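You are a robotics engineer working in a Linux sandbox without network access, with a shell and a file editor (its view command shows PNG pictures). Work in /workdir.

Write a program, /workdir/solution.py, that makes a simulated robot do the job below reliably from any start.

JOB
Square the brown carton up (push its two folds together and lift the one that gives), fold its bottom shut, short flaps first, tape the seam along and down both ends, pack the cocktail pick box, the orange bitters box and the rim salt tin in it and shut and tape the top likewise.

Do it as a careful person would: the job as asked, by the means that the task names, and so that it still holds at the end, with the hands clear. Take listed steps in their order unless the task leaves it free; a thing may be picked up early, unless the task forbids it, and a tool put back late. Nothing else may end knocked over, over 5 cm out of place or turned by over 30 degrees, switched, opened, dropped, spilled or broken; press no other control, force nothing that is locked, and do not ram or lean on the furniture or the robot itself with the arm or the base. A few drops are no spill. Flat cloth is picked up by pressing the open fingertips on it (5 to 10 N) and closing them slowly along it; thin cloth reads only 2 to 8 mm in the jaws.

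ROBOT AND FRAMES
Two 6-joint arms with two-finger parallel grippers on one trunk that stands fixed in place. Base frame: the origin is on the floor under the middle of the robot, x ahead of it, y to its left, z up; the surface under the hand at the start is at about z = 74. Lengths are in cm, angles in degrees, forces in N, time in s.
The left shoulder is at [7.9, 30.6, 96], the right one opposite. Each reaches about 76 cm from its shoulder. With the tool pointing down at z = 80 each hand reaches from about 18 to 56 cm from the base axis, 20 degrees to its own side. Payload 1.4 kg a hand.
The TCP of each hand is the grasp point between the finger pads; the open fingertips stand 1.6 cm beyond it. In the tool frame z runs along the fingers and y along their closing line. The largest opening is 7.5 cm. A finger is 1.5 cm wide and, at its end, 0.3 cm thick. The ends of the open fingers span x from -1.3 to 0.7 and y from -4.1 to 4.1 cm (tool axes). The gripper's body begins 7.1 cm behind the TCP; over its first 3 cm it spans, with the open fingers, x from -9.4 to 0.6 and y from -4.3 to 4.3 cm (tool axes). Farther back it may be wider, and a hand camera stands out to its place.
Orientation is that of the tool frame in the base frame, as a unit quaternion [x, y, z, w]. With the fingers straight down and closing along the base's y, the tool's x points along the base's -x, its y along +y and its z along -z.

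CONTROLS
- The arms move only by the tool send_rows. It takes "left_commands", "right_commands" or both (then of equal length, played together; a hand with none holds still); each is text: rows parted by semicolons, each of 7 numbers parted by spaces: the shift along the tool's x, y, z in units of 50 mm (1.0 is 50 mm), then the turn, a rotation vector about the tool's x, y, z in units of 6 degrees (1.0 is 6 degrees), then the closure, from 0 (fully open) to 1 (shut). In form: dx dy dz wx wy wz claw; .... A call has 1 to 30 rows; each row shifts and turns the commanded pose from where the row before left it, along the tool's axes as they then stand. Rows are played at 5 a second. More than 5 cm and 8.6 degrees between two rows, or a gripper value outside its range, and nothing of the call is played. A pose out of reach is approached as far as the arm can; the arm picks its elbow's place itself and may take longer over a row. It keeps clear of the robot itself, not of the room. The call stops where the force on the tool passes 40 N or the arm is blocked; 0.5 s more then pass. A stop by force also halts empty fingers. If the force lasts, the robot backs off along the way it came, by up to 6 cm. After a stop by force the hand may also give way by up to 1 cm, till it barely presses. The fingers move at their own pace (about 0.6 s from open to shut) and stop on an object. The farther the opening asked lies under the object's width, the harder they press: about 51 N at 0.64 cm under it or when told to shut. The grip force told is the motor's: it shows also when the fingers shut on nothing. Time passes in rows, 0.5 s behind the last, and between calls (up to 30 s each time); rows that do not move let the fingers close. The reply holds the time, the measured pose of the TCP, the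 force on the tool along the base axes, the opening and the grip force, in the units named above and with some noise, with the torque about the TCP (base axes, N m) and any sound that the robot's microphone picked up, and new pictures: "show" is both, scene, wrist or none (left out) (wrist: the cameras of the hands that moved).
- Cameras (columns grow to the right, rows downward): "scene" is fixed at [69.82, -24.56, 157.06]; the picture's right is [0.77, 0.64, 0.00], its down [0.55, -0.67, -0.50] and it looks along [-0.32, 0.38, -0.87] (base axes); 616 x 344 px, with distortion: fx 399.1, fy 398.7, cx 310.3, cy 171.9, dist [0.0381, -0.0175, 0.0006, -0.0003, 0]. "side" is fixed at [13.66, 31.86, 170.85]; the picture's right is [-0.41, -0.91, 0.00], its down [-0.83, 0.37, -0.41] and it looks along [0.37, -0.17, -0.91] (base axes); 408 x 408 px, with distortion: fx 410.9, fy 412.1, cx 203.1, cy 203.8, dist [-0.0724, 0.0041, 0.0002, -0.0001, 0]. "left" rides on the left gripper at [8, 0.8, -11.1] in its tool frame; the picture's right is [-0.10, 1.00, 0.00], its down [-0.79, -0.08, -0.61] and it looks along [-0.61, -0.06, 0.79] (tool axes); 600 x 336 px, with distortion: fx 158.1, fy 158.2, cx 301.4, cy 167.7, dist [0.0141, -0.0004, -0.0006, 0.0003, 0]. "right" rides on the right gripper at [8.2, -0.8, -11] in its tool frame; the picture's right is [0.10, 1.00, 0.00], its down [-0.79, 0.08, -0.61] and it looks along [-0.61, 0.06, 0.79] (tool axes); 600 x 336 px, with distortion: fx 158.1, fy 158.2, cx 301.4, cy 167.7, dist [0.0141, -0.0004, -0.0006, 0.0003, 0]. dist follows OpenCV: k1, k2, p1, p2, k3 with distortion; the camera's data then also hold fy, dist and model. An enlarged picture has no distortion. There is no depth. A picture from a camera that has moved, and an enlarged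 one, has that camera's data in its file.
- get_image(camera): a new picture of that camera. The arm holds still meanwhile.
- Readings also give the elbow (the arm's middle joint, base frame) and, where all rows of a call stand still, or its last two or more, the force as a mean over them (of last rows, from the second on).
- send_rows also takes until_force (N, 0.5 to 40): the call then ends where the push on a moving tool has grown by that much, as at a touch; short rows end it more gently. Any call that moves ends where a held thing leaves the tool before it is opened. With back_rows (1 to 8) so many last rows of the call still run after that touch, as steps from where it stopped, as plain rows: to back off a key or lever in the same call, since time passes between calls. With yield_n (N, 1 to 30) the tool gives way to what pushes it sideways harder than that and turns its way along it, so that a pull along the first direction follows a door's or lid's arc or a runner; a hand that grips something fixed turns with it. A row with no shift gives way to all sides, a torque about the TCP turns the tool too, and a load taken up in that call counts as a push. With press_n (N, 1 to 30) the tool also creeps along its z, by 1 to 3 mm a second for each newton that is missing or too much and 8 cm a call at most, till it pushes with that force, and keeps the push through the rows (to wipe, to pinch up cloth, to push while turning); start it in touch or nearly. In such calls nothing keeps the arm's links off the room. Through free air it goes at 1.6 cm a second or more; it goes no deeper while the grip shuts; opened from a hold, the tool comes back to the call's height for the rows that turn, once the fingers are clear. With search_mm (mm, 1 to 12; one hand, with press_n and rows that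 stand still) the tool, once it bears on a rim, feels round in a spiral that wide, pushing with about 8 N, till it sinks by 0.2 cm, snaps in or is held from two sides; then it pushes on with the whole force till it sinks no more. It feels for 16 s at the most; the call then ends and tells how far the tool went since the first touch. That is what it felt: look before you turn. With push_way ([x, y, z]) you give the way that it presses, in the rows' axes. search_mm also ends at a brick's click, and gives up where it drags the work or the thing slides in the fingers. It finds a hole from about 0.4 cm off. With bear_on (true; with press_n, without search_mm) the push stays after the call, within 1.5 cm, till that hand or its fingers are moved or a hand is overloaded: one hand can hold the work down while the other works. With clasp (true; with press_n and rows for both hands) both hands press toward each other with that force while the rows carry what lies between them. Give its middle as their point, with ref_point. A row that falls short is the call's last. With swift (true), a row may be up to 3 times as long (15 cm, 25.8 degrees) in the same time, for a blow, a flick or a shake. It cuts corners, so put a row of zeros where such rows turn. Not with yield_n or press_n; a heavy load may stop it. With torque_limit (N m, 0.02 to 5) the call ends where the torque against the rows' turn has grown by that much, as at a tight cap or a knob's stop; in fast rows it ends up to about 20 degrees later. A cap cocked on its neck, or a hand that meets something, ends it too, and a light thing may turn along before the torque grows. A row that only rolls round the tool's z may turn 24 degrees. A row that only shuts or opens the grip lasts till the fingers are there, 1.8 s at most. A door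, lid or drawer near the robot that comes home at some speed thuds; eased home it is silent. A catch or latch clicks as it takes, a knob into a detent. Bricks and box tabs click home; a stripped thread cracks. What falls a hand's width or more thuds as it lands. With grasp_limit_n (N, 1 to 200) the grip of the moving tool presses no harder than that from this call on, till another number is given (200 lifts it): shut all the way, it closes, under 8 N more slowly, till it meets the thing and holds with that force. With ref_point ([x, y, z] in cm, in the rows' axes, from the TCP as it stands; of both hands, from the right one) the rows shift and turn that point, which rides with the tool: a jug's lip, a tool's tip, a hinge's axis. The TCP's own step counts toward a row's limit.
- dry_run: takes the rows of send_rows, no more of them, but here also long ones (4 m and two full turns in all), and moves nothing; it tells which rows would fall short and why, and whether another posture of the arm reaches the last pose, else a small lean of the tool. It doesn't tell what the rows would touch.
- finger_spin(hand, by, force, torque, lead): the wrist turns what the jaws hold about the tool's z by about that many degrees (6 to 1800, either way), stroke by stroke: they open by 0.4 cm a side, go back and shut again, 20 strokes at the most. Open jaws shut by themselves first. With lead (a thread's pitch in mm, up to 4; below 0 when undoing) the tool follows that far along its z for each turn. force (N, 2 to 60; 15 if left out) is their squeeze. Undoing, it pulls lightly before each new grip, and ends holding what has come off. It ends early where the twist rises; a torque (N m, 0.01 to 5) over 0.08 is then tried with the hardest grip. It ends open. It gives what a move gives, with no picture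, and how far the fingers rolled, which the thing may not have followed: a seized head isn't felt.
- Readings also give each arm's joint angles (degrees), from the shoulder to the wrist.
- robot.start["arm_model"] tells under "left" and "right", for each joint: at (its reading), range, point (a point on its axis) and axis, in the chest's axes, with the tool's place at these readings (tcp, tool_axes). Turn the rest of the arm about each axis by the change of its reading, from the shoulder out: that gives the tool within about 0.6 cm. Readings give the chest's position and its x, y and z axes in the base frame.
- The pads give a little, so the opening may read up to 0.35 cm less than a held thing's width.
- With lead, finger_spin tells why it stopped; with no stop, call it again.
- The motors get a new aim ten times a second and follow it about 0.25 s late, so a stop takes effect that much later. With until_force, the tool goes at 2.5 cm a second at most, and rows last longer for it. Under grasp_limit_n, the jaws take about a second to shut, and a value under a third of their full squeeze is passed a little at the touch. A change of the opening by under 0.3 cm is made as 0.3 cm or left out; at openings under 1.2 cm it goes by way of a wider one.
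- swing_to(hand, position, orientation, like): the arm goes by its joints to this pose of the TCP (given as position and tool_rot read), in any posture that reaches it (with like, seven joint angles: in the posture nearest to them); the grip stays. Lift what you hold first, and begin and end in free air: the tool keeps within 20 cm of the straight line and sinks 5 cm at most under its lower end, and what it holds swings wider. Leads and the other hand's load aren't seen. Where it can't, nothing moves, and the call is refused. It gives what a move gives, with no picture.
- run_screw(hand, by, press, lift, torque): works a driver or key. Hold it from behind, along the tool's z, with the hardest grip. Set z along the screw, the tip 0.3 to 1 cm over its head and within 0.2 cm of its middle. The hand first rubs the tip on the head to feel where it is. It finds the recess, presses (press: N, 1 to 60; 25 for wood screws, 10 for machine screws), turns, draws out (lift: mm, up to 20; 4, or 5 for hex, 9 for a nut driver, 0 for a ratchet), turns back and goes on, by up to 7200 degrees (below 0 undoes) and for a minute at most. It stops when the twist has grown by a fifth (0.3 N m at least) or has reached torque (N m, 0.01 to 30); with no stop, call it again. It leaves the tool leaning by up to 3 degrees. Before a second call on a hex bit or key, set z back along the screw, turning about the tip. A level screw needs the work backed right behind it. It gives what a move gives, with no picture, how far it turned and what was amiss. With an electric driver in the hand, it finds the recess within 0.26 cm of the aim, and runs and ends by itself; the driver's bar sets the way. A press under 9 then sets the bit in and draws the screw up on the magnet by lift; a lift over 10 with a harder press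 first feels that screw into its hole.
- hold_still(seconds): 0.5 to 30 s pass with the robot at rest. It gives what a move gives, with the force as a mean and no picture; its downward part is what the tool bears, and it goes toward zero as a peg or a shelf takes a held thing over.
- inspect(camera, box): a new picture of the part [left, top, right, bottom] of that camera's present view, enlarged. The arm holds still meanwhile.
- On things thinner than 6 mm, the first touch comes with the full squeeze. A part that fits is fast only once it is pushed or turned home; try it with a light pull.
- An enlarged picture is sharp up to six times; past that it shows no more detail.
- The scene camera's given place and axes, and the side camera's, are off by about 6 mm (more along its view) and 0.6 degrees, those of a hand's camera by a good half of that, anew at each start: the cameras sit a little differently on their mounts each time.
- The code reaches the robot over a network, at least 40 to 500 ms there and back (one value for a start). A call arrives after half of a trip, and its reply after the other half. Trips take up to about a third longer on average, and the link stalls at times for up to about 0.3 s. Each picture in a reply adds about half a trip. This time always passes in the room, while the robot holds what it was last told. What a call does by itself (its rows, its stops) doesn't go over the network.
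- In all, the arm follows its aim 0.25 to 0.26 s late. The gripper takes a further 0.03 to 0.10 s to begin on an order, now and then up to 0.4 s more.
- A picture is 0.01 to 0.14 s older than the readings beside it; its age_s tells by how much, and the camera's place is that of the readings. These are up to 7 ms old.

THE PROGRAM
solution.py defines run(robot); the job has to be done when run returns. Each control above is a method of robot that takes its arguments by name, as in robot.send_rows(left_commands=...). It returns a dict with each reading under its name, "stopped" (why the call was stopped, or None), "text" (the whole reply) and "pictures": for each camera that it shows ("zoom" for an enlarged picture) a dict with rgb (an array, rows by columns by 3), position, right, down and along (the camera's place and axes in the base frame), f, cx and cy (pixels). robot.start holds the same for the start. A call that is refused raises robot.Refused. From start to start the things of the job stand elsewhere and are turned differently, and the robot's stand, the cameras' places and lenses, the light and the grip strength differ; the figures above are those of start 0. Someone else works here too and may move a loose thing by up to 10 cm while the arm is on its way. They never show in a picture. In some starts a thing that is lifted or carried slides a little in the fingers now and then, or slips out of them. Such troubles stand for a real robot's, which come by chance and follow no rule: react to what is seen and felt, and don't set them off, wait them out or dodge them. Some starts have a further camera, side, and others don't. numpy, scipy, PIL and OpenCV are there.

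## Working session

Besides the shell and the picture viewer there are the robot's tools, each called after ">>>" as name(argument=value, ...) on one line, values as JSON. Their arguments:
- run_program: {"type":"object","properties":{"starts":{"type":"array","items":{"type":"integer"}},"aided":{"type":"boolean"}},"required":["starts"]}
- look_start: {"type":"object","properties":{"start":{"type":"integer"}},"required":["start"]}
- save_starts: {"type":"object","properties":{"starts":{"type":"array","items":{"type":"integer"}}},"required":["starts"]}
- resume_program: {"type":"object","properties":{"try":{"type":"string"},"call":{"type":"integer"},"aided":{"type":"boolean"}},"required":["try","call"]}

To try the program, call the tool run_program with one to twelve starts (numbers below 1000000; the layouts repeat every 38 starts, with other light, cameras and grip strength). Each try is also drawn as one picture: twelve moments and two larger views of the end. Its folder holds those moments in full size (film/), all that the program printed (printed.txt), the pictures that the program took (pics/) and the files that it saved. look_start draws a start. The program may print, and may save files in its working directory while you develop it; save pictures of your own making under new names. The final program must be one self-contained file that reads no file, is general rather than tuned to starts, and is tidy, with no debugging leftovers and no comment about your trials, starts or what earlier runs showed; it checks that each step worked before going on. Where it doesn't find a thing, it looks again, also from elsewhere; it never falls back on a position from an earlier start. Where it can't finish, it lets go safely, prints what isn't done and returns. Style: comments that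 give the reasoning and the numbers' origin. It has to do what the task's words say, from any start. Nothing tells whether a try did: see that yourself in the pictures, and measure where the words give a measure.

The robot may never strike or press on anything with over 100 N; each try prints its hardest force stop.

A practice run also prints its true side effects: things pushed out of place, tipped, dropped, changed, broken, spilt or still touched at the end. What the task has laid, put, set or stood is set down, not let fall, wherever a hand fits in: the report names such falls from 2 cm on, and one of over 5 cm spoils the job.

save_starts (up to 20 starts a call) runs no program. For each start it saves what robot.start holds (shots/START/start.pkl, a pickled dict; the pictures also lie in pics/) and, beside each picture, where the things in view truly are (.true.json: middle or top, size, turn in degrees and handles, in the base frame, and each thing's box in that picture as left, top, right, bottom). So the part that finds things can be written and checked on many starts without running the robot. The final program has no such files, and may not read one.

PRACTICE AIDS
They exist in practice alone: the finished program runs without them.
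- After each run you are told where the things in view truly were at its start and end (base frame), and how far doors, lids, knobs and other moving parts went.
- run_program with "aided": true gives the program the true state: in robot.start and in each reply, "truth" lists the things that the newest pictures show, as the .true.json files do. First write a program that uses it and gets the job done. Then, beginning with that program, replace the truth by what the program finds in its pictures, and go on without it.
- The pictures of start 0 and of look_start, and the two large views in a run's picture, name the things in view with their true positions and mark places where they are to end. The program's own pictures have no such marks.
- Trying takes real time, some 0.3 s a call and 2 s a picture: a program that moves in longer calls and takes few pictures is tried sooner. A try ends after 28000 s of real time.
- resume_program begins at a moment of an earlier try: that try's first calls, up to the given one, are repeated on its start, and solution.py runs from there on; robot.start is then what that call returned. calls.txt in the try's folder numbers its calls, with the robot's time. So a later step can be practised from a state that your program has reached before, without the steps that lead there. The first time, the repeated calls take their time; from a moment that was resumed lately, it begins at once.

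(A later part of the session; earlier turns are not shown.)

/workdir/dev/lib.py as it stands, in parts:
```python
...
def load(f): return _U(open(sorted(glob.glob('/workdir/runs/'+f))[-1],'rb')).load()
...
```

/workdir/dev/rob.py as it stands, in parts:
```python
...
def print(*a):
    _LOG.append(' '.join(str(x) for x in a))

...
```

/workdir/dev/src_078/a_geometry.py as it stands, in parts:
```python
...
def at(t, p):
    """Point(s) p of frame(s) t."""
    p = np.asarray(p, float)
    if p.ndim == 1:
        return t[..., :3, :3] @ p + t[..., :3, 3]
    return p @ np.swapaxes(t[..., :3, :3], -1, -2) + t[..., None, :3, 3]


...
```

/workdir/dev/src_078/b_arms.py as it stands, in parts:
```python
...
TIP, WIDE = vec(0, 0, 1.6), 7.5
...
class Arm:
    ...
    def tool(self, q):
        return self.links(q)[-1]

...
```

```bash
cd /workdir/dev && cp -r ../src src_079 && ./S 079 200 4
```

```text
079_start41: s0@0 s1@66 s2@163 s3@335 s4@432 s5@490 s6@550 s7@624 s8@650 s9@852 s10@914  2117s cpu 97
305 BLOCKED the left hand is held back |C 27.6 -14.2 88.7 y -120.0 t 100 W 88 b 91 92 19 52 t 0 - 1 14
562 MISHAP Trouble('the fingers have missed the orange bitters box') take:2031 < transfer:2087 < within_reach:2119 < lower_in:2325 < put_in:2349
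577 MISHAP Trouble('the fingers have missed the orange bitters box') take:2031 < transfer:2087 < within_reach:2119 < lower_in:2325 < put_in:2349
751 BLOCKED stopped in row 5 (right hand): the force on the tool passed its limit at 48 N (the readings are from after the stop); the commanded pose is now the measured one |C 42.1 -18.1 79.2 y -73.0 
079_start54: s0@0 s1@66 s2@119 s3@285 s4@382 s5@428 s6@471 s7@495 s8@520 s9@620 s10@724  1950s cpu 75
743 DONE 1980s
079_start55: s0@0 s1@115 s2@214 s3@419 s4@500 s5@529 s6@586 s7@610 s8@637 s9@736 s10@799  2138s cpu 165
52 MISHAP Blocked('stopped in row 24 (left hand): the arm was blocked; the commanded pose is now the measured one') drive:807 < move:788 < go:1010 < tour:1120 < survey:1306
818 DONE 2168s
079_start57: s0@0 s1@66  147s cpu 12
106 MISHAP Trouble('the carton does not look as it should') look:1370 < begin:1455 < open_out:1750 < square_up:1770
112 MISHAP Trouble('the carton does not look as it should') look:1370
116 MISHAP Trouble('the carton does not look as it should') look:1370
120 MISHAP Trouble('the carton does not look as it should') look:1370
079_start60: s0@0 s1@64 s2@97 s3@261 s4@569 s5@614 s6@673 s7@717 s8@761 s9@861 s10@928  2940s cpu 79
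363 [False, True] [-3.7  1.2  0.1]
420 MISHAP Trouble('the tape does not stick') tape_seam:2256
450 [False, False] [-0.8  0.4  0.6]
912 BLOCKED row 8 (row 8: the arm would meet the other arm; short by 0.3 cm and 1.0 degrees) |C 56.8 9.4 79.2 y -68.0 t 90 W - b 90 90 - - t 90 90 90 90
079_start62: s0@0 s1@66 s2@124 s3@303 s4@384 s5@474 s6@515  1201s cpu 53
526 MISHAP Trouble('the fingers have missed the orange bitters box') take:2031 < transfer:2087 < within_reach:2119 < lower_in:2325 < put_in:2349
542 MISHAP Trouble('the fingers have missed the orange bitters box') take:2031 < transfer:2087 < within_reach:2119 < lower_in:2325 < put_in:2349
558 MISHAP Trouble('the fingers have missed the orange bitters box') take:2031 < transfer:2087 < within_reach:2119 < lower_in:2325 < put_in:2349
573 MISHAP Trouble('the fingers have missed the orange bitters box') take:2031 < transfer:2087 < within_reach:2119 < lower_in:2325 < put_in:2349
079_start63: s0@0 s1@64 s2@123 s3@316 s4@456 s5@499 s6@543 s7@591 s8@635 s9@751 s10@812  2262s cpu 100
554 MISHAP Blocked('stopped in row 11 (left hand): the held thing left the tool; the commanded pose is now the measured one') drive:807 < move:788 < go:1010 < lower_in:2329 < put_in:2349
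831 DONE 2299s
079_start66: s0@0 s1@78 s2@151 s3@329 s4@457 s5@502 s6@551 s7@594 s8@639 s9@783  1959s cpu 64
877 MISHAP Trouble('the left arm finds no free way') go:1009 < lay_strip:2222 < tape_seam:2251
921 MISHAP Trouble('the left arm finds no free way') go:1009 < lay_strip:2222 < tape_seam:2251
965 MISHAP Trouble('the left arm finds no free way') go:1009 < lay_strip:2222 < tape_seam:2251
1008 MISHAP Trouble('the left arm finds no free way') go:1009 < lay_strip:2222 < tape_seam:2251
079_start69: s0@0 s1@64 s2@96 s3@253 s4@335 s5@394 s6@436 s7@459 s8@485 s9@585 s10@646  1697s cpu 61
224 BLOCKED the right hand is held back |C 36.5 0.0 87.7 y -69.0 t 96 W 92 b 93 93 25 52 t 0 0 0 14
664 DONE 1720s
079_start70: s0@0 s1@64 s2@166 s3@325 s4@407 s5@436 s6@480 s7@504 s8@529 s9@660 s10@720  1983s cpu 81
295 BLOCKED the right hand is held back |C 35.7 -7.5 87.4 y -73.0 t 94 W 87 b 93 92 22 53 t 0 0 0 14
739 DONE 2014s
079_start72: s0@0 s1@65 s2@117 s3@281 s4@363 s5@395 s6@438  1103s cpu 44
449 MISHAP Trouble('the fingers have missed the orange bitters box') take:2031 < transfer:2087 < within_reach:2119 < lower_in:2325 < put_in:2349
464 MISHAP Trouble('the fingers have missed the orange bitters box') take:2031 < transfer:2087 < within_reach:2119 < lower_in:2325 < put_in:2349
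479 MISHAP Trouble('the fingers have missed the orange bitters box') take:2031 < transfer:2087 < within_reach:2119 < lower_in:2325 < put_in:2349
494 MISHAP Trouble('the fingers have missed the orange bitters box') take:2031 < transfer:2087 < within_reach:2119 < lower_in:2325 < put_in:2349
079_start75: s0@0 s1@64 s2@96 s3@265 s4@345 s5@404 s6@447  1154s cpu 43
237 MISHAP Trouble('the carton does not look as it should') look:1370 < begin:1455 < fold_down:1895 < <genexpr>:1915 < fold_pair:1915 < fold_shut:1925
458 MISHAP Trouble('the fingers have missed the orange bitters box') take:2031 < transfer:2087 < within_reach:2119 < lower_in:2325 < put_in:2349
474 MISHAP Trouble('the fingers have missed the orange bitters box') take:2031 < transfer:2087 < within_reach:2119 < lower_in:2325 < put_in:2349
489 MISHAP Trouble('the fingers have missed the orange bitters box') take:2031 < transfer:2087 < within_reach:2119 < lower_in:2325 < put_in:2349
```

```bash
cd /workdir/dev && cat ../src/l_handle.py ../src/n_pack.py
```

```text
# ---------------------------------------------------------------- taking up and setting down

GUN_WEIGHT, GUN_MIDDLE = 3.6, vec(2.5, -.5, 0)
LIFT = 5.
MISSES = [shift(1.5 * cos(way), 1.5 * sin(way), 0) for way in (0, 120, 240)]  # a thing lands a little off its aim


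def nearer_hand(t):
    return min(HANDS, key=lambda hand: norm(MOUNT[hand] - place(t)))


def locate(bench, name, hand=None):
    """Find a loose thing anew; if it does not show from here, look for it with that hand's camera."""
    views = pictures(bench)
    for _ in range(3):
        t, model, others = bench.poses[name], bench.models[name], bench.solids(name)
        x, share, count = fit(lambda x: moved(slid(t, x), model), (2, 2, 10), views, others)
        results = [(share * (count > 15), slid(t, x))]
        if first(results[0]) < .5:
            results += [find(model, views, vec(*place(t)[:2], TABLE + base + RESTS[name]), 16, TURNS[name], others)[::-1]
                        for base in (BOARD, 0)]
        share, t = max(results, key=first)
        note('locate', name, share, len(results), terr(name, t))
        if share > .35:
            bench.poses[name] = t
            return
        views += tour(bench, hand or nearer_hand(t), place(bench.poses[name]), 3)
    raise Trouble(f"the {name} is lost from sight")


def grasping(name, tools, liking=0., grasps=None):
    """Come down on a thing with open jaws. Played backward, it is letting go."""
    above = shift(0, 0, LIFT) @ tools
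    return Stroke(table_of([above, shift(0, 0, LIFT / 2) @ tools, tools]), 3 * [MODELS[name]], min(WIDTHS[name] + 2.6, WIDE),
                  touching=10, liking=liking, grasps=np.arange(len(tools)) if grasps is None else grasps)


@functools.cache
def grasp_tools(name):
    """The ways to hold a thing, as the tool's poses in its frame, and how they are liked.

    Leaning sideways, the hand reaches farther. Its hold is then good enough only to fetch the thing.
    """
    along, heights = {TAPE_GUN: ((-6.5, -8, -10), [-1.6]), PICKS: (np.arange(-3, 3.1, .75), [-.3]),
                      BITTERS: (range(-3, 4), (-.4, .7)), SALT: ([-.2], (-.4, .6))}[name]
    gun = name == TAPE_GUN
    x, z, yaw, pitch, lean = np.hstack([choices(along, heights, (0, 180)[:1 + gun], (-50, -40, -30, -20, -10, *range(0, 33, 4)), [0]),
                                        choices([0], [0], [0], range(-45, 31, 15), (name == BITTERS) * (-30, -18, 18, 30))])
    return (tips_at(x, HANDLE_Y * gun, z, rz(yaw) @ rx(lean) @ ry(pitch) @ DOWN),
            -np.abs(pitch) / 300 - np.abs(x) / 40 - (z - z.min()) / 12 - np.abs(lean) / 100)


@functools.cache
def any_grasp(name):
    tools, liking = grasp_tools(name)
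    grasps, alike = choices(range(len(tools)), range(0, 360, PERIODS[name]))
    grasps = grasps.astype(int)
    return grasping(name, rz(alike) @ tools[grasps], liking[grasps], grasps)


def matching(takes, leaves):
    """The merit of the best plans for taking and for leaving a thing that hold it alike, and those plans."""
    best = {plan.grasp: plan for plan in leaves[::-1]}
    pairs = [(plan, best[plan.grasp]) for plan in takes if plan.grasp in best]
    return max([(min(a.merit, b.merit), (a, b)) for a, b in pairs], key=liked, default=(-1, ()))


def reach_for(bench, name, planner):
    """Bring a hand over the thing, and see that it has stayed put meanwhile. Returns the planner's plans."""
    for _ in range(4):
        t = bench.poses[name]
        merit, plans = planner(t)
        if not plans:
            raise Trouble(f"the hands cannot get at the {name}")
        note('take', name, merit, plans[0].hand)
        bench.ready(plans[0])
        locate(bench, name, plans[0].hand)
        change = bench.poses[name] @ inv(t)
        if norm(at(change @ t, BALLS[name][:, :3]) - at(t, BALLS[name][:, :3])).max() < 1.2:
            plans[0].frames = change @ plans[0].frames
            bench.ready(plans[0])
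            return plans
    raise Trouble(f"the {name} does not stay put")


def take(bench, name, plan):
    rig, hand, t = bench.rig, plan.hand, bench.poses[name]
    bench.play([plan])
    bench.grip({hand: 0}, grasp_limit_n=200 if name == TAPE_GUN else 15)  # the goods' boxes are thin
    held = inv(plan.frames[-1] @ plan.tools[-1]) @ t
    bench.held[hand] = name, held, plan
    if not holds(bench, hand):
        del bench.held[hand]
        bench.grip({hand: WIDE})
        bench.play([plan], STEPS[::-1])
        raise Trouble(f"the fingers have missed the {name}")
    bench.homes.setdefault(name, bench.poses.pop(name))
    bench.cargo[hand] = cargo_of(name, held)
    rig.borne[hand] = [(at(held, GUN_MIDDLE), GUN_WEIGHT * EZ) if name == TAPE_GUN else (place(held), EZ)]
    rig.move({hand: bench.postures(plan)[::-1]}, 5)


def cargo_of(name, held):
    return np.column_stack([at(held, BALLS[name][:, :3]), BALLS[name][:, 3]])


def holds(bench, hand):
    return abs(bench.rig.opening(hand) - WIDTHS[bench.held[hand][0]] + .1) < .5


def let_go(bench, hand, width):
    del bench.held[hand]
    bench.cargo[hand], bench.rig.borne[hand] = NOTHING, []
    bench.rig.move({hand: [bench.rig.aim[hand]]}, 4)
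    bench.grip({hand: width})


def set_down(bench, plan):
    hand, name = plan.hand, bench.held[plan.hand][0]
    bench.clear_way(plan)
    bench.go(hand, bench.postures(plan)[0], 15)
    bench.rig.move({hand: bench.postures(plan)}, 4)
    let_go(bench, hand, plan.stroke.widths[-1])
    bench.poses[name] = plan.frames[-1]
    bench.play([plan], STEPS[::-1], 8)


def empty_hands(bench):
    """Put what is still held back where it was taken from, and find what has fallen."""
    for hand, (name, held, plan) in list(bench.held.items()):
        if holds(bench, hand):
            set_down(bench, plan)
        else:
            t = bench.rig.tool(hand) @ held
            let_go(bench, hand, WIDE)
            bench.poses[name] = shift(t[0, 3], t[1, 3], TABLE + RESTS[name]) @ rz(heading(t))
            bench.draw_back()
            locate(bench, name)


def fetching(bench, name, hand, start):
    """The planner for taking the thing from the start to some goal."""
    def plans(t):
        return bench.plans(hand, any_grasp(name), t, [name], 200)

    takes = plans(start)
    return lambda goal: matching(takes, takes and plans(goal))


def transfer(bench, name, goal):
    plans = reach_for(bench, name, lambda t: max([fetching(bench, name, hand, t)(goal) for hand in HANDS], key=liked))
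    take(bench, name, plans[0])
    set_down(bench, plans[1])
    locate(bench, name)


def resting_places(bench, name):
    """Poses in which the thing lies free, wholly on a board or wholly on the table; the nearest first."""
    t, balls = bench.poses[name], BALLS[name]
    x, y, turn, base = choices(range(-30, 31, 2), range(-30, 31, 2), np.arange(0, PERIODS[name], 20) - PERIODS[name] // 40 * 20, (0, BOARD))
    poses = shift(t[0, 3] + x, t[1, 3] + y, TABLE + base + RESTS[name]) @ rz(heading(t) + turn)
    order = np.argsort(np.hypot(x, y) + np.abs(turn) / 15)
    poses, base = poses[order], base[order]
    points, foot = at(poses, balls[:, :3]), balls[:, 3] > RESTS[name] - .1
    off_boards = gaps(points[:, foot] * (1, 1, 0) + TABLE * EZ, bench.solids(*set(bench.poses) - {GUN_BOARD, GIFT_BOARD}))
    steady = np.where(base > 0, off_boards.max(1) < .1, (off_boards - balls[foot, 3]).min(1) > 1.5)
    steady &= gaps(points[:, foot], bench.off_table).min(1) > 4
    room = gaps(points, bench.solids(name, GUN_BOARD, GIFT_BOARD) + bench.walls + TRUNK) - balls[:, 3]
    return poses[steady & (room.min(1) > 3)]


def within_reach(bench, name, judge):
    """If the judge does not like where the thing lies, lay it where it does."""
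    for _ in range(3):
        t = bench.poses[name]
        if (merit := judge(t)) > .3:
            return
        fetchers = [fetching(bench, name, hand, t) for hand in HANDS]
        judges = [lambda goal, miss=miss: judge(goal @ miss) for miss in MISSES]
        goal, better = best_of(resting_places(bench, name), judges + [lambda goal: max(fetch(goal)[0] for fetch in fetchers)], .7)
        note('fetch', name, merit, better, goal is not None and (place(goal) - place(t), heading(goal) - heading(t)))
        if goal is None or better < merit + .1:
            return
        transfer(bench, name, goal)


# ---------------------------------------------------------------- packing
# The whole hand goes into the carton. It fits only lengthwise, and leaning toward the middle line.
# The two tall goods keep out of the sweep of the short flap at -y, so that this can be creased deep.

FLOOR = -HINGE[1] + THICK / 2
RIM = HINGE[0] + FLAP
BERTHS = {PICKS: (-3.2, -3.5), BITTERS: (2.1, 2), SALT: (-3.4, 6.1)}  # or mirrored across the middle line


def berth(name, side):
    x, y = BERTHS[name]
    return shift(side * x, y, FLOOR + RESTS[name]) @ rz(90)


def packing(bench, name, side):
    """Lower the thing on the middle line, then swing it out to its berth.

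    Above the rim the hand may be tilted, since the arm cannot hold it upright so high. The thing
    is let go a little above the floor, which keeps the hand's camera off the rim.
    """
    tools, goal = grasp_tools(name)[0], berth(name, side)
    ways, yaws = ([180], (11, 17, 23)) if name == SALT else ((0, 180), [0])
    grasps, way, yaw, lean, drop, entry = choices(np.flatnonzero((tools[:, 0, 2] < 0) & (tools[:, 1, 2] == 0)), ways, yaws, vec(-6, 0, 6) + {PICKS: 21, BITTERS: 8, SALT: 11}[name], (1, 1.5), range(0, 360, 60))
    grasps, steps, outward = grasps.astype(int), [], np.sign(goal[0, 3])
    for lift in np.linspace(RIM - FLOOR + 2.5, 0, 12):
        out, high = np.interp(lift, (2.5, 9), (1, 0)), np.interp(lift, (11, 19), (0, 1))
        steps.append(shift(goal[0, 3] * out, goal[1, 3] * (1 - high / 2), goal[2, 3] + lift + drop)
                     @ rz(entry) @ rx(18 * high) @ rz(-entry) @ ry(-outward * out * lean)
                     @ rz(90 + way - outward * out * yaw) @ tools[grasps])
    scene = bench.models[CARTON] + [part for other in GOODS[:GOODS.index(name)] for part in moved(berth(other, side), MODELS[other])]
    return Stroke(table_of(steps), len(steps) * [scene], WIDTHS[name] + .8, touching=0, liking=-drop / 4, grasps=grasps, slack=.3)


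def packing_planner(bench):
    """The planner for the goods that are still out. In place of plans, it tells how the berths are best laid out."""
    layouts = [(0, bench.side)] if bench.packed else list(itertools.product((0, 180), (1, -1)))
    names = [name for name in GOODS if name not in bench.packed]
    strokes = {side: [packing(bench, name, side) for name in names] for _, side in layouts[:2]}
    near = nearer_hand(bench.poses[names[0]])
    weights = {near: 1, OTHER[near]: .6}  # the other hand may need the goods passed over

    def plan(frame):
        def judge(index, layout):
            hand, (turn, side) = layout
            return weights[hand] * best_plan(bench, strokes[side][index], frame @ rz(turn), [hand])[0]

        layout, merit = best_of(itertools.product(HANDS, layouts), [functools.partial(judge, i) for i in range(len(names))])
        return (merit, layout[1]) if layout else (-1, layouts[0])
    return plan


def lower_in(bench, name):
    turn, bench.side = position(bench, packing_planner)(bench.poses[CARTON])[1]
    turn_frame(bench, turn)
    stroke = packing(bench, name, bench.side)
    packs = {hand: bench.plans(hand, stroke, bench.poses[CARTON], most=999) for hand in HANDS}

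    def planner(t):
        return max([matching(bench.plans(hand, any_grasp(name), t, [name], 999), packs[hand]) for hand in HANDS], key=liked)

    within_reach(bench, name, lambda t: planner(t)[0])
    taking, plan = reach_for(bench, name, planner)
    take(bench, name, taking)
    bench.clear_way(plan)
    bench.go(plan.hand, bench.postures(plan)[0], 15)
    look(bench)
    plan.frames = np.broadcast_to(bench.poses[CARTON], plan.tools.shape)
    bench.rig.move({plan.hand: bench.postures(plan)}, 6)
    if not holds(bench, plan.hand):
        raise Trouble(f"the {name} has slipped")
    let_go(bench, plan.hand, plan.stroke.widths[-1])
    bench.poses[name] = t = bench.poses[CARTON] @ berth(name, bench.side)
    bench.play([plan], STEPS[::-1], 7)
    _, share, count = fit(lambda x: moved(slid(t, x), MODELS[name]), (2, 2, 10), look(bench), bench.solids(name))
    note('packed', name, share, count, terr(name, t))
    if count > 30 and share < .2:  # mostly, the walls hide much of it
        locate(bench, name)


def put_in(bench, name):
    def inside():
        return (np.abs(place(inv(bench.poses[CARTON]) @ bench.poses[name])) < (7.5, 10.5, 9)).all()

    if not inside():
        lower_in(bench, name)
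    if not inside():
        raise Trouble(f"the {name} is not in the carton")
    bench.packed[name] = bench.poses.pop(name)
```

```bash
cd /workdir/dev && ./W 079_start72 436 466; ls ../ ; ls ../runs 2>/dev/null | tail -3; cat W C B
```

```text
438 packed cocktail pick box 0.93 64 -0.5
438 == s6 pack the orange bitters box 1103s cpu 44
438 fetch orange bitters box -1 0.48 (([-2., 0., 0.]), (-20.0))
438 take orange bitters box 1.00 left
444 locate orange bitters box 1.00 1 -0.3
449 MISHAP Trouble('the fingers have missed the orange bitters box') take:2031 < transfer:2087 < within_reach:2119 < low
454 fetch orange bitters box -1 0.48 (([-2., 0., 0.]), (-20.0))
454 take orange bitters box 1.00 left
459 locate orange bitters box 1.00 1 0.3
464 MISHAP Trouble('the fingers have missed the orange bitters box') take:2031 < transfer:2087 < within_reach:2119 < low
dev
pics
runs
shots
solution.py
src
start0
view
079_start70
079_start72
079_start75
#!/bin/bash
# W run from to: log without flap truth
/workdir/dev/G $1 400 | awk -v a=$2 -v b=$3 '$1+0>=a && $1+0<=b' | sed -E 's/ b [-0-9 ]+ t [-0-9 ]+$//; s/\[\] //; s/y None t None //' | grep -v "look \[[0-9. ]\{2,4\}\] \[[-0. 1]*\]" | cut -c1-120
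#!/usr/bin/env python3
"""C run from to: hands' tips and carton truth per call"""
import sys;sys.path.insert(0,'/workdir/dev')
from lib import *
calls,_=pickle.load(open(sorted(glob.glob('/workdir/runs/'+sys.argv[1]+'*/calls.pkl'))[-1],'rb'));b=load(sys.argv[1]+'*/end.pkl')
np.set_printoptions(precision=1)
for n,k,r in calls:
    if 'left_position' not in r or not int(sys.argv[2])<=n<=int(sys.argv[3]): continue
    b.rig.reply=r;T={t['name']:t for t in r.get('truth',[])};c=T.get('brown carton',{})
    a = lambda k: '%d' % round(T['brown carton ' + k]['now']) if 'brown carton ' + k in T else '-'
    f=lambda v:','.join('%.1f'%x for x in v)
    print(n,*[x for h in HANDS for x in (f(at(b.rig.tool(h),TIP)),'F%d,%d,%d'%tuple(r[h+'_ft_force']))],'C',f(c.get('centre',[])),'y%s t%s'%(c.get('yaw',''),c.get('tilt','')),'W'+a('left wall'),*[a(k+e+' flap') for e in(' bottom',' top') for k in ('left', 'right', 'front', 'back') if len(sys.argv)>4],(r.get('stopped') or '')[11:25])
#!/usr/bin/env python3
"""B exp.py [run checkpoint]: src + hook + exp -> solution.py"""
import sys,glob,base64
s=''.join(open(f).read() for f in sorted(glob.glob('/workdir/src/*.py')))+open('/workdir/dev/hook.py').read()
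state,call=None,0
if len(sys.argv)>2:
    f=sorted(glob.glob(f'/workdir/runs/{sys.argv[2]}*/cp_{sys.argv[3]}_*.pkl'))[-1];state=base64.b64encode(open(f,'rb').read());call=int(f[:-4].split('_')[-1]);print(f)
s+=f'STATE={state!r}\nCALL={call}\nFROM={(sys.argv[3] if state else None)!r}\n'+open('/workdir/dev/'+sys.argv[1]).read()
compile(s,'s','exec');open('/workdir/solution.py','w').write(s)
```

```bash
cd /workdir/dev && cat > K <<'EOF'
#!/usr/bin/env python3
"""K run from to name: hands' tips, opening and a thing's truth per call"""
import sys;sys.path.insert(0,'/workdir/dev')
from lib import *
calls,_=pickle.load(open(sorted(glob.glob('/workdir/runs/'+sys.argv[1]+'*/calls.pkl'))[-1],'rb'));b=load(sys.argv[1]+'*/end.pkl')
h=sys.argv[5]
for n,k,r in calls:
    if 'left_position' not in r or not int(sys.argv[2])<=n<=int(sys.argv[3]): continue
    b.rig.reply=r;c=next((t for t in r.get('truth',[]) if sys.argv[4] in t['name']),{})
    f=lambda v:','.join('%.1f'%x for x in v)
    t=b.rig.tool(h)
    print(n,f(at(t,TIP)),'z',f(t[:3,2]),'y',f(t[:3,1]),'F%d,%d,%d'%tuple(r[h+'_ft_force']),'w',r[h+'_width'],r[h+'_gripper_force'],'T',f(c.get('centre',[])),'y%s t%s'%(c.get('yaw',''),c.get('tilt','')),(r.get('stopped') or '')[11:45],r.get('heard') or '')
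EOF
chmod +x K; ./K 079_start72 444 450 bitters left; ./K 079_start62 521 527 bitters left; ./K 079_start75 453 459 bitters left; ./W 079_start41 550 624; cat hook.py full.py
```

```text
445 55.6,50.2,82.4 z 0.3,0.1,-0.9 y -0.9,-0.2,-0.3 F-1,-1,0 w 6.62 0.1 T 55.1,49.7,76.9 y-76.0 t0  
446 55.6,50.2,77.6 z 0.3,0.1,-0.9 y -0.9,-0.2,-0.3 F-1,0,1 w 6.62 0.0 T 55.1,49.7,76.9 y-76.0 t0  
447 55.6,50.2,77.4 z 0.3,0.1,-0.9 y -0.9,-0.2,-0.3 F0,0,2 w 4.46 11.4 T 55.2,49.8,76.9 y-76.0 t0  
448 55.6,50.3,77.3 z 0.3,0.1,-0.9 y -0.9,-0.2,-0.3 F2,1,0 w 7.49 0.0 T 55.2,49.8,76.9 y-76.0 t0  
449 55.5,50.1,82.1 z 0.3,0.1,-1.0 y -0.9,-0.2,-0.3 F0,0,-1 w 6.59 0.1 T 55.2,49.8,76.9 y-76.0 t0  
450 27.4,20.0,103.1 z 0.5,-0.2,-0.8 y 0.4,0.9,0.0 F0,0,0 w 6.59 0.0 T 55.2,49.8,76.9 y-76.0 t0  
522 62.2,43.9,82.3 z 0.3,0.0,-0.9 y -0.9,-0.0,-0.3 F-4,-2,0 w 6.61 0.1 T 63.0,43.3,76.9 y-89.0 t0  
523 62.1,43.8,77.3 z 0.3,0.0,-1.0 y -1.0,-0.0,-0.3 F0,0,0 w 6.61 0.1 T 63.0,43.3,76.9 y-89.0 t0  
524 62.4,43.9,77.2 z 0.3,0.0,-0.9 y -0.9,-0.0,-0.3 F1,0,0 w 4.52 10.3 T 62.4,43.3,76.9 y-89.0 t1  
525 62.2,43.8,77.0 z 0.3,0.0,-0.9 y -0.9,-0.0,-0.3 F-2,0,0 w 7.5 0.0 T 62.4,43.3,76.9 y-89.0 t0  
526 62.1,43.9,81.9 z 0.3,0.0,-1.0 y -1.0,-0.0,-0.3 F0,0,-1 w 6.61 0.1 T 62.4,43.3,76.9 y-89.0 t0  
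527 29.5,22.1,102.7 z 0.5,-0.2,-0.9 y 0.3,0.9,-0.0 F1,0,0 w 6.61 0.1 T 62.4,43.3,76.9 y-89.0 t0  
454 59.0,49.0,81.7 z 0.6,-0.0,-0.8 y 0.5,0.8,0.3 F0,0,0 w 6.62 0.1 T 58.8,49.4,76.9 y-30.0 t0  
455 59.0,49.1,76.9 z 0.6,-0.0,-0.8 y 0.5,0.8,0.3 F0,0,1 w 6.62 0.0 T 58.8,49.4,76.9 y-30.0 t0  
456 59.0,49.0,76.8 z 0.6,-0.0,-0.8 y 0.5,0.8,0.3 F0,0,3 w 4.62 12.7 T 58.8,49.4,76.9 y-30.0 t1  
457 59.0,49.0,76.8 z 0.6,-0.0,-0.8 y 0.5,0.8,0.3 F0,0,0 w 7.5 0.1 T 58.8,49.4,76.9 y-30.0 t0  
458 59.0,49.0,81.5 z 0.6,-0.0,-0.8 y 0.5,0.8,0.3 F1,0,-1 w 6.66 0.1 T 58.8,49.4,76.9 y-30.0 t0  
459 29.1,26.5,103.1 z 0.5,-0.1,-0.8 y 0.2,1.0,0.0 F0,0,0 w 6.66 0.0 T 58.8,49.4,76.9 y-30.0 t0  
550 packed cocktail pick box 0.81 87 1.1
550 == s6 pack the orange bitters box 1251s cpu 57
550 fetch orange bitters box -1 0.66 (([-10. , -18. , -0.9]), (0.0))
550 take orange bitters box 1.00 right
557 locate orange bitters box 0.96 1 0.6
562 MISHAP Trouble('the fingers have missed the orange bitters box') take:2031 < transfer:2087 < within_reach:2119 < low
567 fetch orange bitters box -1 0.67 (([ -8. , -18. , -0.9]), (0.0))
567 take orange bitters box 1.00 right
572 locate orange bitters box 0.95 1 0.7
577 MISHAP Trouble('the fingers have missed the orange bitters box') take:2031 < transfer:2087 < within_reach:2119 < low
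582 fetch orange bitters box -1 0.60 (([ -8. , -18. , -0.9]), (0.0))
582 take orange bitters box 1.00 right
587 locate orange bitters box 0.93 1 0.7
600 locate orange bitters box 0.88 1 0.1
600 take orange bitters box 0.67 right
606 locate orange bitters box 0.92 1 0.1
624 packed orange bitters box 0.74 48 -0.9
624 == s7 pack the rim salt tin 1403s cpu 66
624 position 0.39 0.39 (([ 35., -21.]), -196, -196)
624 take rim salt tin 0.65 right


# ================= dev hook
import pickle, base64, traceback, time as _time, sys as _sys, io as _io
np.set_printoptions(precision=1, suppress=True, linewidth=220)
_LOG = []
class Spy:
    def __init__(s, robot, n=0):
        s.r, s.n, s.start, s.Refused, s.truth, s.now, s.calls = robot, n, robot.start, robot.Refused, {}, {}, []
        s.take(robot.start)
    def take(s, r):
        s.now = {t['name']: t for t in r.get('truth', [])}; s.truth.update(s.now)
    def __getattr__(s, k):
        f = getattr(s.r, k)
        def g(**kw):
            s.n += 1
            r = f(**kw); s.take(r)
            s.calls.append((s.n, k, {a: b for a, b in r.items() if a not in ('pictures', 'text')}))
            if r.get('heard'): note('   heard', r['heard'])
            return r
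        return g
def note(*a):
    _LOG.append('%d ' % SPY.n + ' '.join('%.2f' % x if isinstance(x, float) else str(x) for x in a))
def ctruth():
    T = SPY.now
    a = lambda k: '%d' % round(T['brown carton ' + k]['now']) if 'brown carton ' + k in T else '-'
    c = T.get('brown carton', {})
    return ' '.join(str(x) for x in ['|C', *c.get('centre', []), 'y', c.get('yaw'), 't', c.get('tilt'), 'W', a('left wall'), 'b', *[a(k + ' bottom flap') for k in ('left', 'right', 'front', 'back')], 't', *[a(k + ' top flap') for k in ('left', 'right', 'front', 'back')]])
class _P(pickle.Pickler):
    def persistent_id(s, o):
        if isinstance(o, Spy): return 'SPY'
        if isinstance(o, type) and globals().get(o.__name__) is o and o.__module__ == __name__: return o.__name__
class _U(pickle.Unpickler):
    def persistent_load(s, k): return globals()[k]
def dumps(o):
    b = _io.BytesIO(); _P(b).dump(o); return b.getvalue()
def loads(b): return _U(_io.BytesIO(b)).load()
def checkpoint(bench, name):
    note('== checkpoint', name); open(f'cp_{name}_{SPY.n}.pkl', 'wb').write(dumps(bench))
def zoom(bench, cam, P, half):
    v = bench.rig.view(cam); u, w = v.project(np.array(P, float)); r = half * v.focus[0] / norm(P - place(v.eye)); H, W = v.rgb.shape[:2]
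    SPY.inspect(camera=cam, box=[int(max(u - r, 0)), int(max(w - r, 0)), int(min(u + r, W)), int(min(w + r, H))])
VIEWS = []
_view = Rig.view
def view_(s, *a, **k):
    v = _view(s, *a, **k); v.raw = np.uint8(v.rgb.clip(0, 255)); v.call = SPY.n; v.truth = dict(SPY.now); w = View.__new__(View); w.__dict__.update(v.__dict__, rgb=None, chroma=None); VIEWS.append(w); return v
Rig.view = view_
def run(robot):
    global SPY
    SPY = Spy(robot, CALL)
    try:
        if STATE:
            bench = loads(base64.b64decode(STATE))
            for o, k, v in ((bench, 'held', {}), (bench, 'packed', {}), (bench, 'homes', {}), (bench.rig, 'borne', {h: [] for h in HANDS})): o.__dict__.setdefault(k, v)
        else:
            bench = Bench(Rig(SPY))
        main(bench)
    except Exception:
        note('FAIL', ' < '.join('%s:%d' % (f.name, f.lineno) for f in traceback.extract_tb(_sys.exc_info()[2])[:0:-1]), repr(_sys.exc_info()[1]))
    finally:
        for v in VIEWS: v.rgb = cv2.imencode('.png', v.raw)[1]; v.chroma = v.raw = None
        open('views.pkl', 'wb').write(dumps(VIEWS)); open('end.pkl', 'wb').write(dumps(bench))
        open('log.txt', 'w').write('\n'.join(_LOG) + '\n'); pickle.dump((SPY.calls, SPY.truth), open('calls.pkl', 'wb'))
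def cerr(frame, opening):
    T = SPY.now; W = np.array([place(frame @ wall_frame(i, opening)) for i in range(4)]); out = []
    for k in ('brown carton', 'brown carton back wall', 'brown carton left wall', 'brown carton right wall'):
        if k in T: d = W - T[k]['centre']; out.append(d[norm(d).argmin()])
    return 'err %s %.1f ' % (np.mean(out, 0), norm(np.array(out)).max()) + ctruth() if out else ''
def trace(bench, plans, a, b, every=1, frame=None, speed=5):
    for i in range(a, b, every):
        j = min(i + every, b); bench.play(plans, STEPS[i:j], speed)
        R = (bench.poses[CARTON] if frame is None else frame)[:3, :3]
        note(j - 1, *[(at(bench.rig.tool(p.hand), p.stroke.touch) - at(p.frames[j - 1] @ p.tools[j - 1], p.stroke.touch)) @ R for p in plans], ctruth())
def terr(name, t):
    T = SPY.now.get('red tape gun' if name == TAPE_GUN else name) or SPY.now.get(name)
    return 'err %s %.1f' % (place(t) - T['centre'], wrap(2 * (heading(t) - T.get('yaw', 0))) / 2) if T else ''
_position = position
def position(bench, planning):
    open(f'cp_at{SPY.n}_{SPY.n}.pkl', 'wb').write(dumps(bench)); return _position(bench, planning)
def fine(bench, plans, a, n, frame=None):
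    """from step a-1 to a in n parts"""
    K = bench.poses[CARTON]
    for s in np.linspace(0, 1, n + 1)[1:]:
        mix = lambda t: t[a - 1] * (1 - s) + t[a] * s
        bench.rig.move({p.hand: [mix(bench.postures(p))] for p in plans}, 5, {p.hand: [(p.stroke.touch, p.frames[a][:3, :3] @ mix(p.stroke.forces))] for p in plans}, {p.hand: mix(p.stroke.widths) for p in plans})
        note(*[at(inv(K) @ bench.rig.tool(p.hand), p.stroke.touch) for p in plans], ctruth())
def where():
    return ' < '.join('%s:%d' % (f.name, f.lineno) for f in traceback.extract_tb(_sys.exc_info()[2])[:0:-1])
def job(bench, a=0, b=99):
    rig = bench.rig; t0 = _time.time()
    if FROM:
        rig.reply = SPY.start; a = bench.__dict__.get('stage', a)
    for i, (what, step) in list(enumerate(JOB))[a:b]:
        bench.stage = i; open(f'cp_s{i}_{SPY.n}.pkl', 'wb').write(dumps(bench)); note(f'== s{i}', what, '%.0fs' % (_time.time() - t0), 'cpu %.0f' % _time.process_time())
        if mishap := persist(bench, step):
            note('GAVE UP', what, mishap); break
    else: note('DONE %.0fs' % (_time.time() - t0))
    bench.draw_back()
    for c in bench.rig.seats: zoom(bench, c, place(bench.poses[CARTON]), 17)
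def main(bench): job(bench)
```

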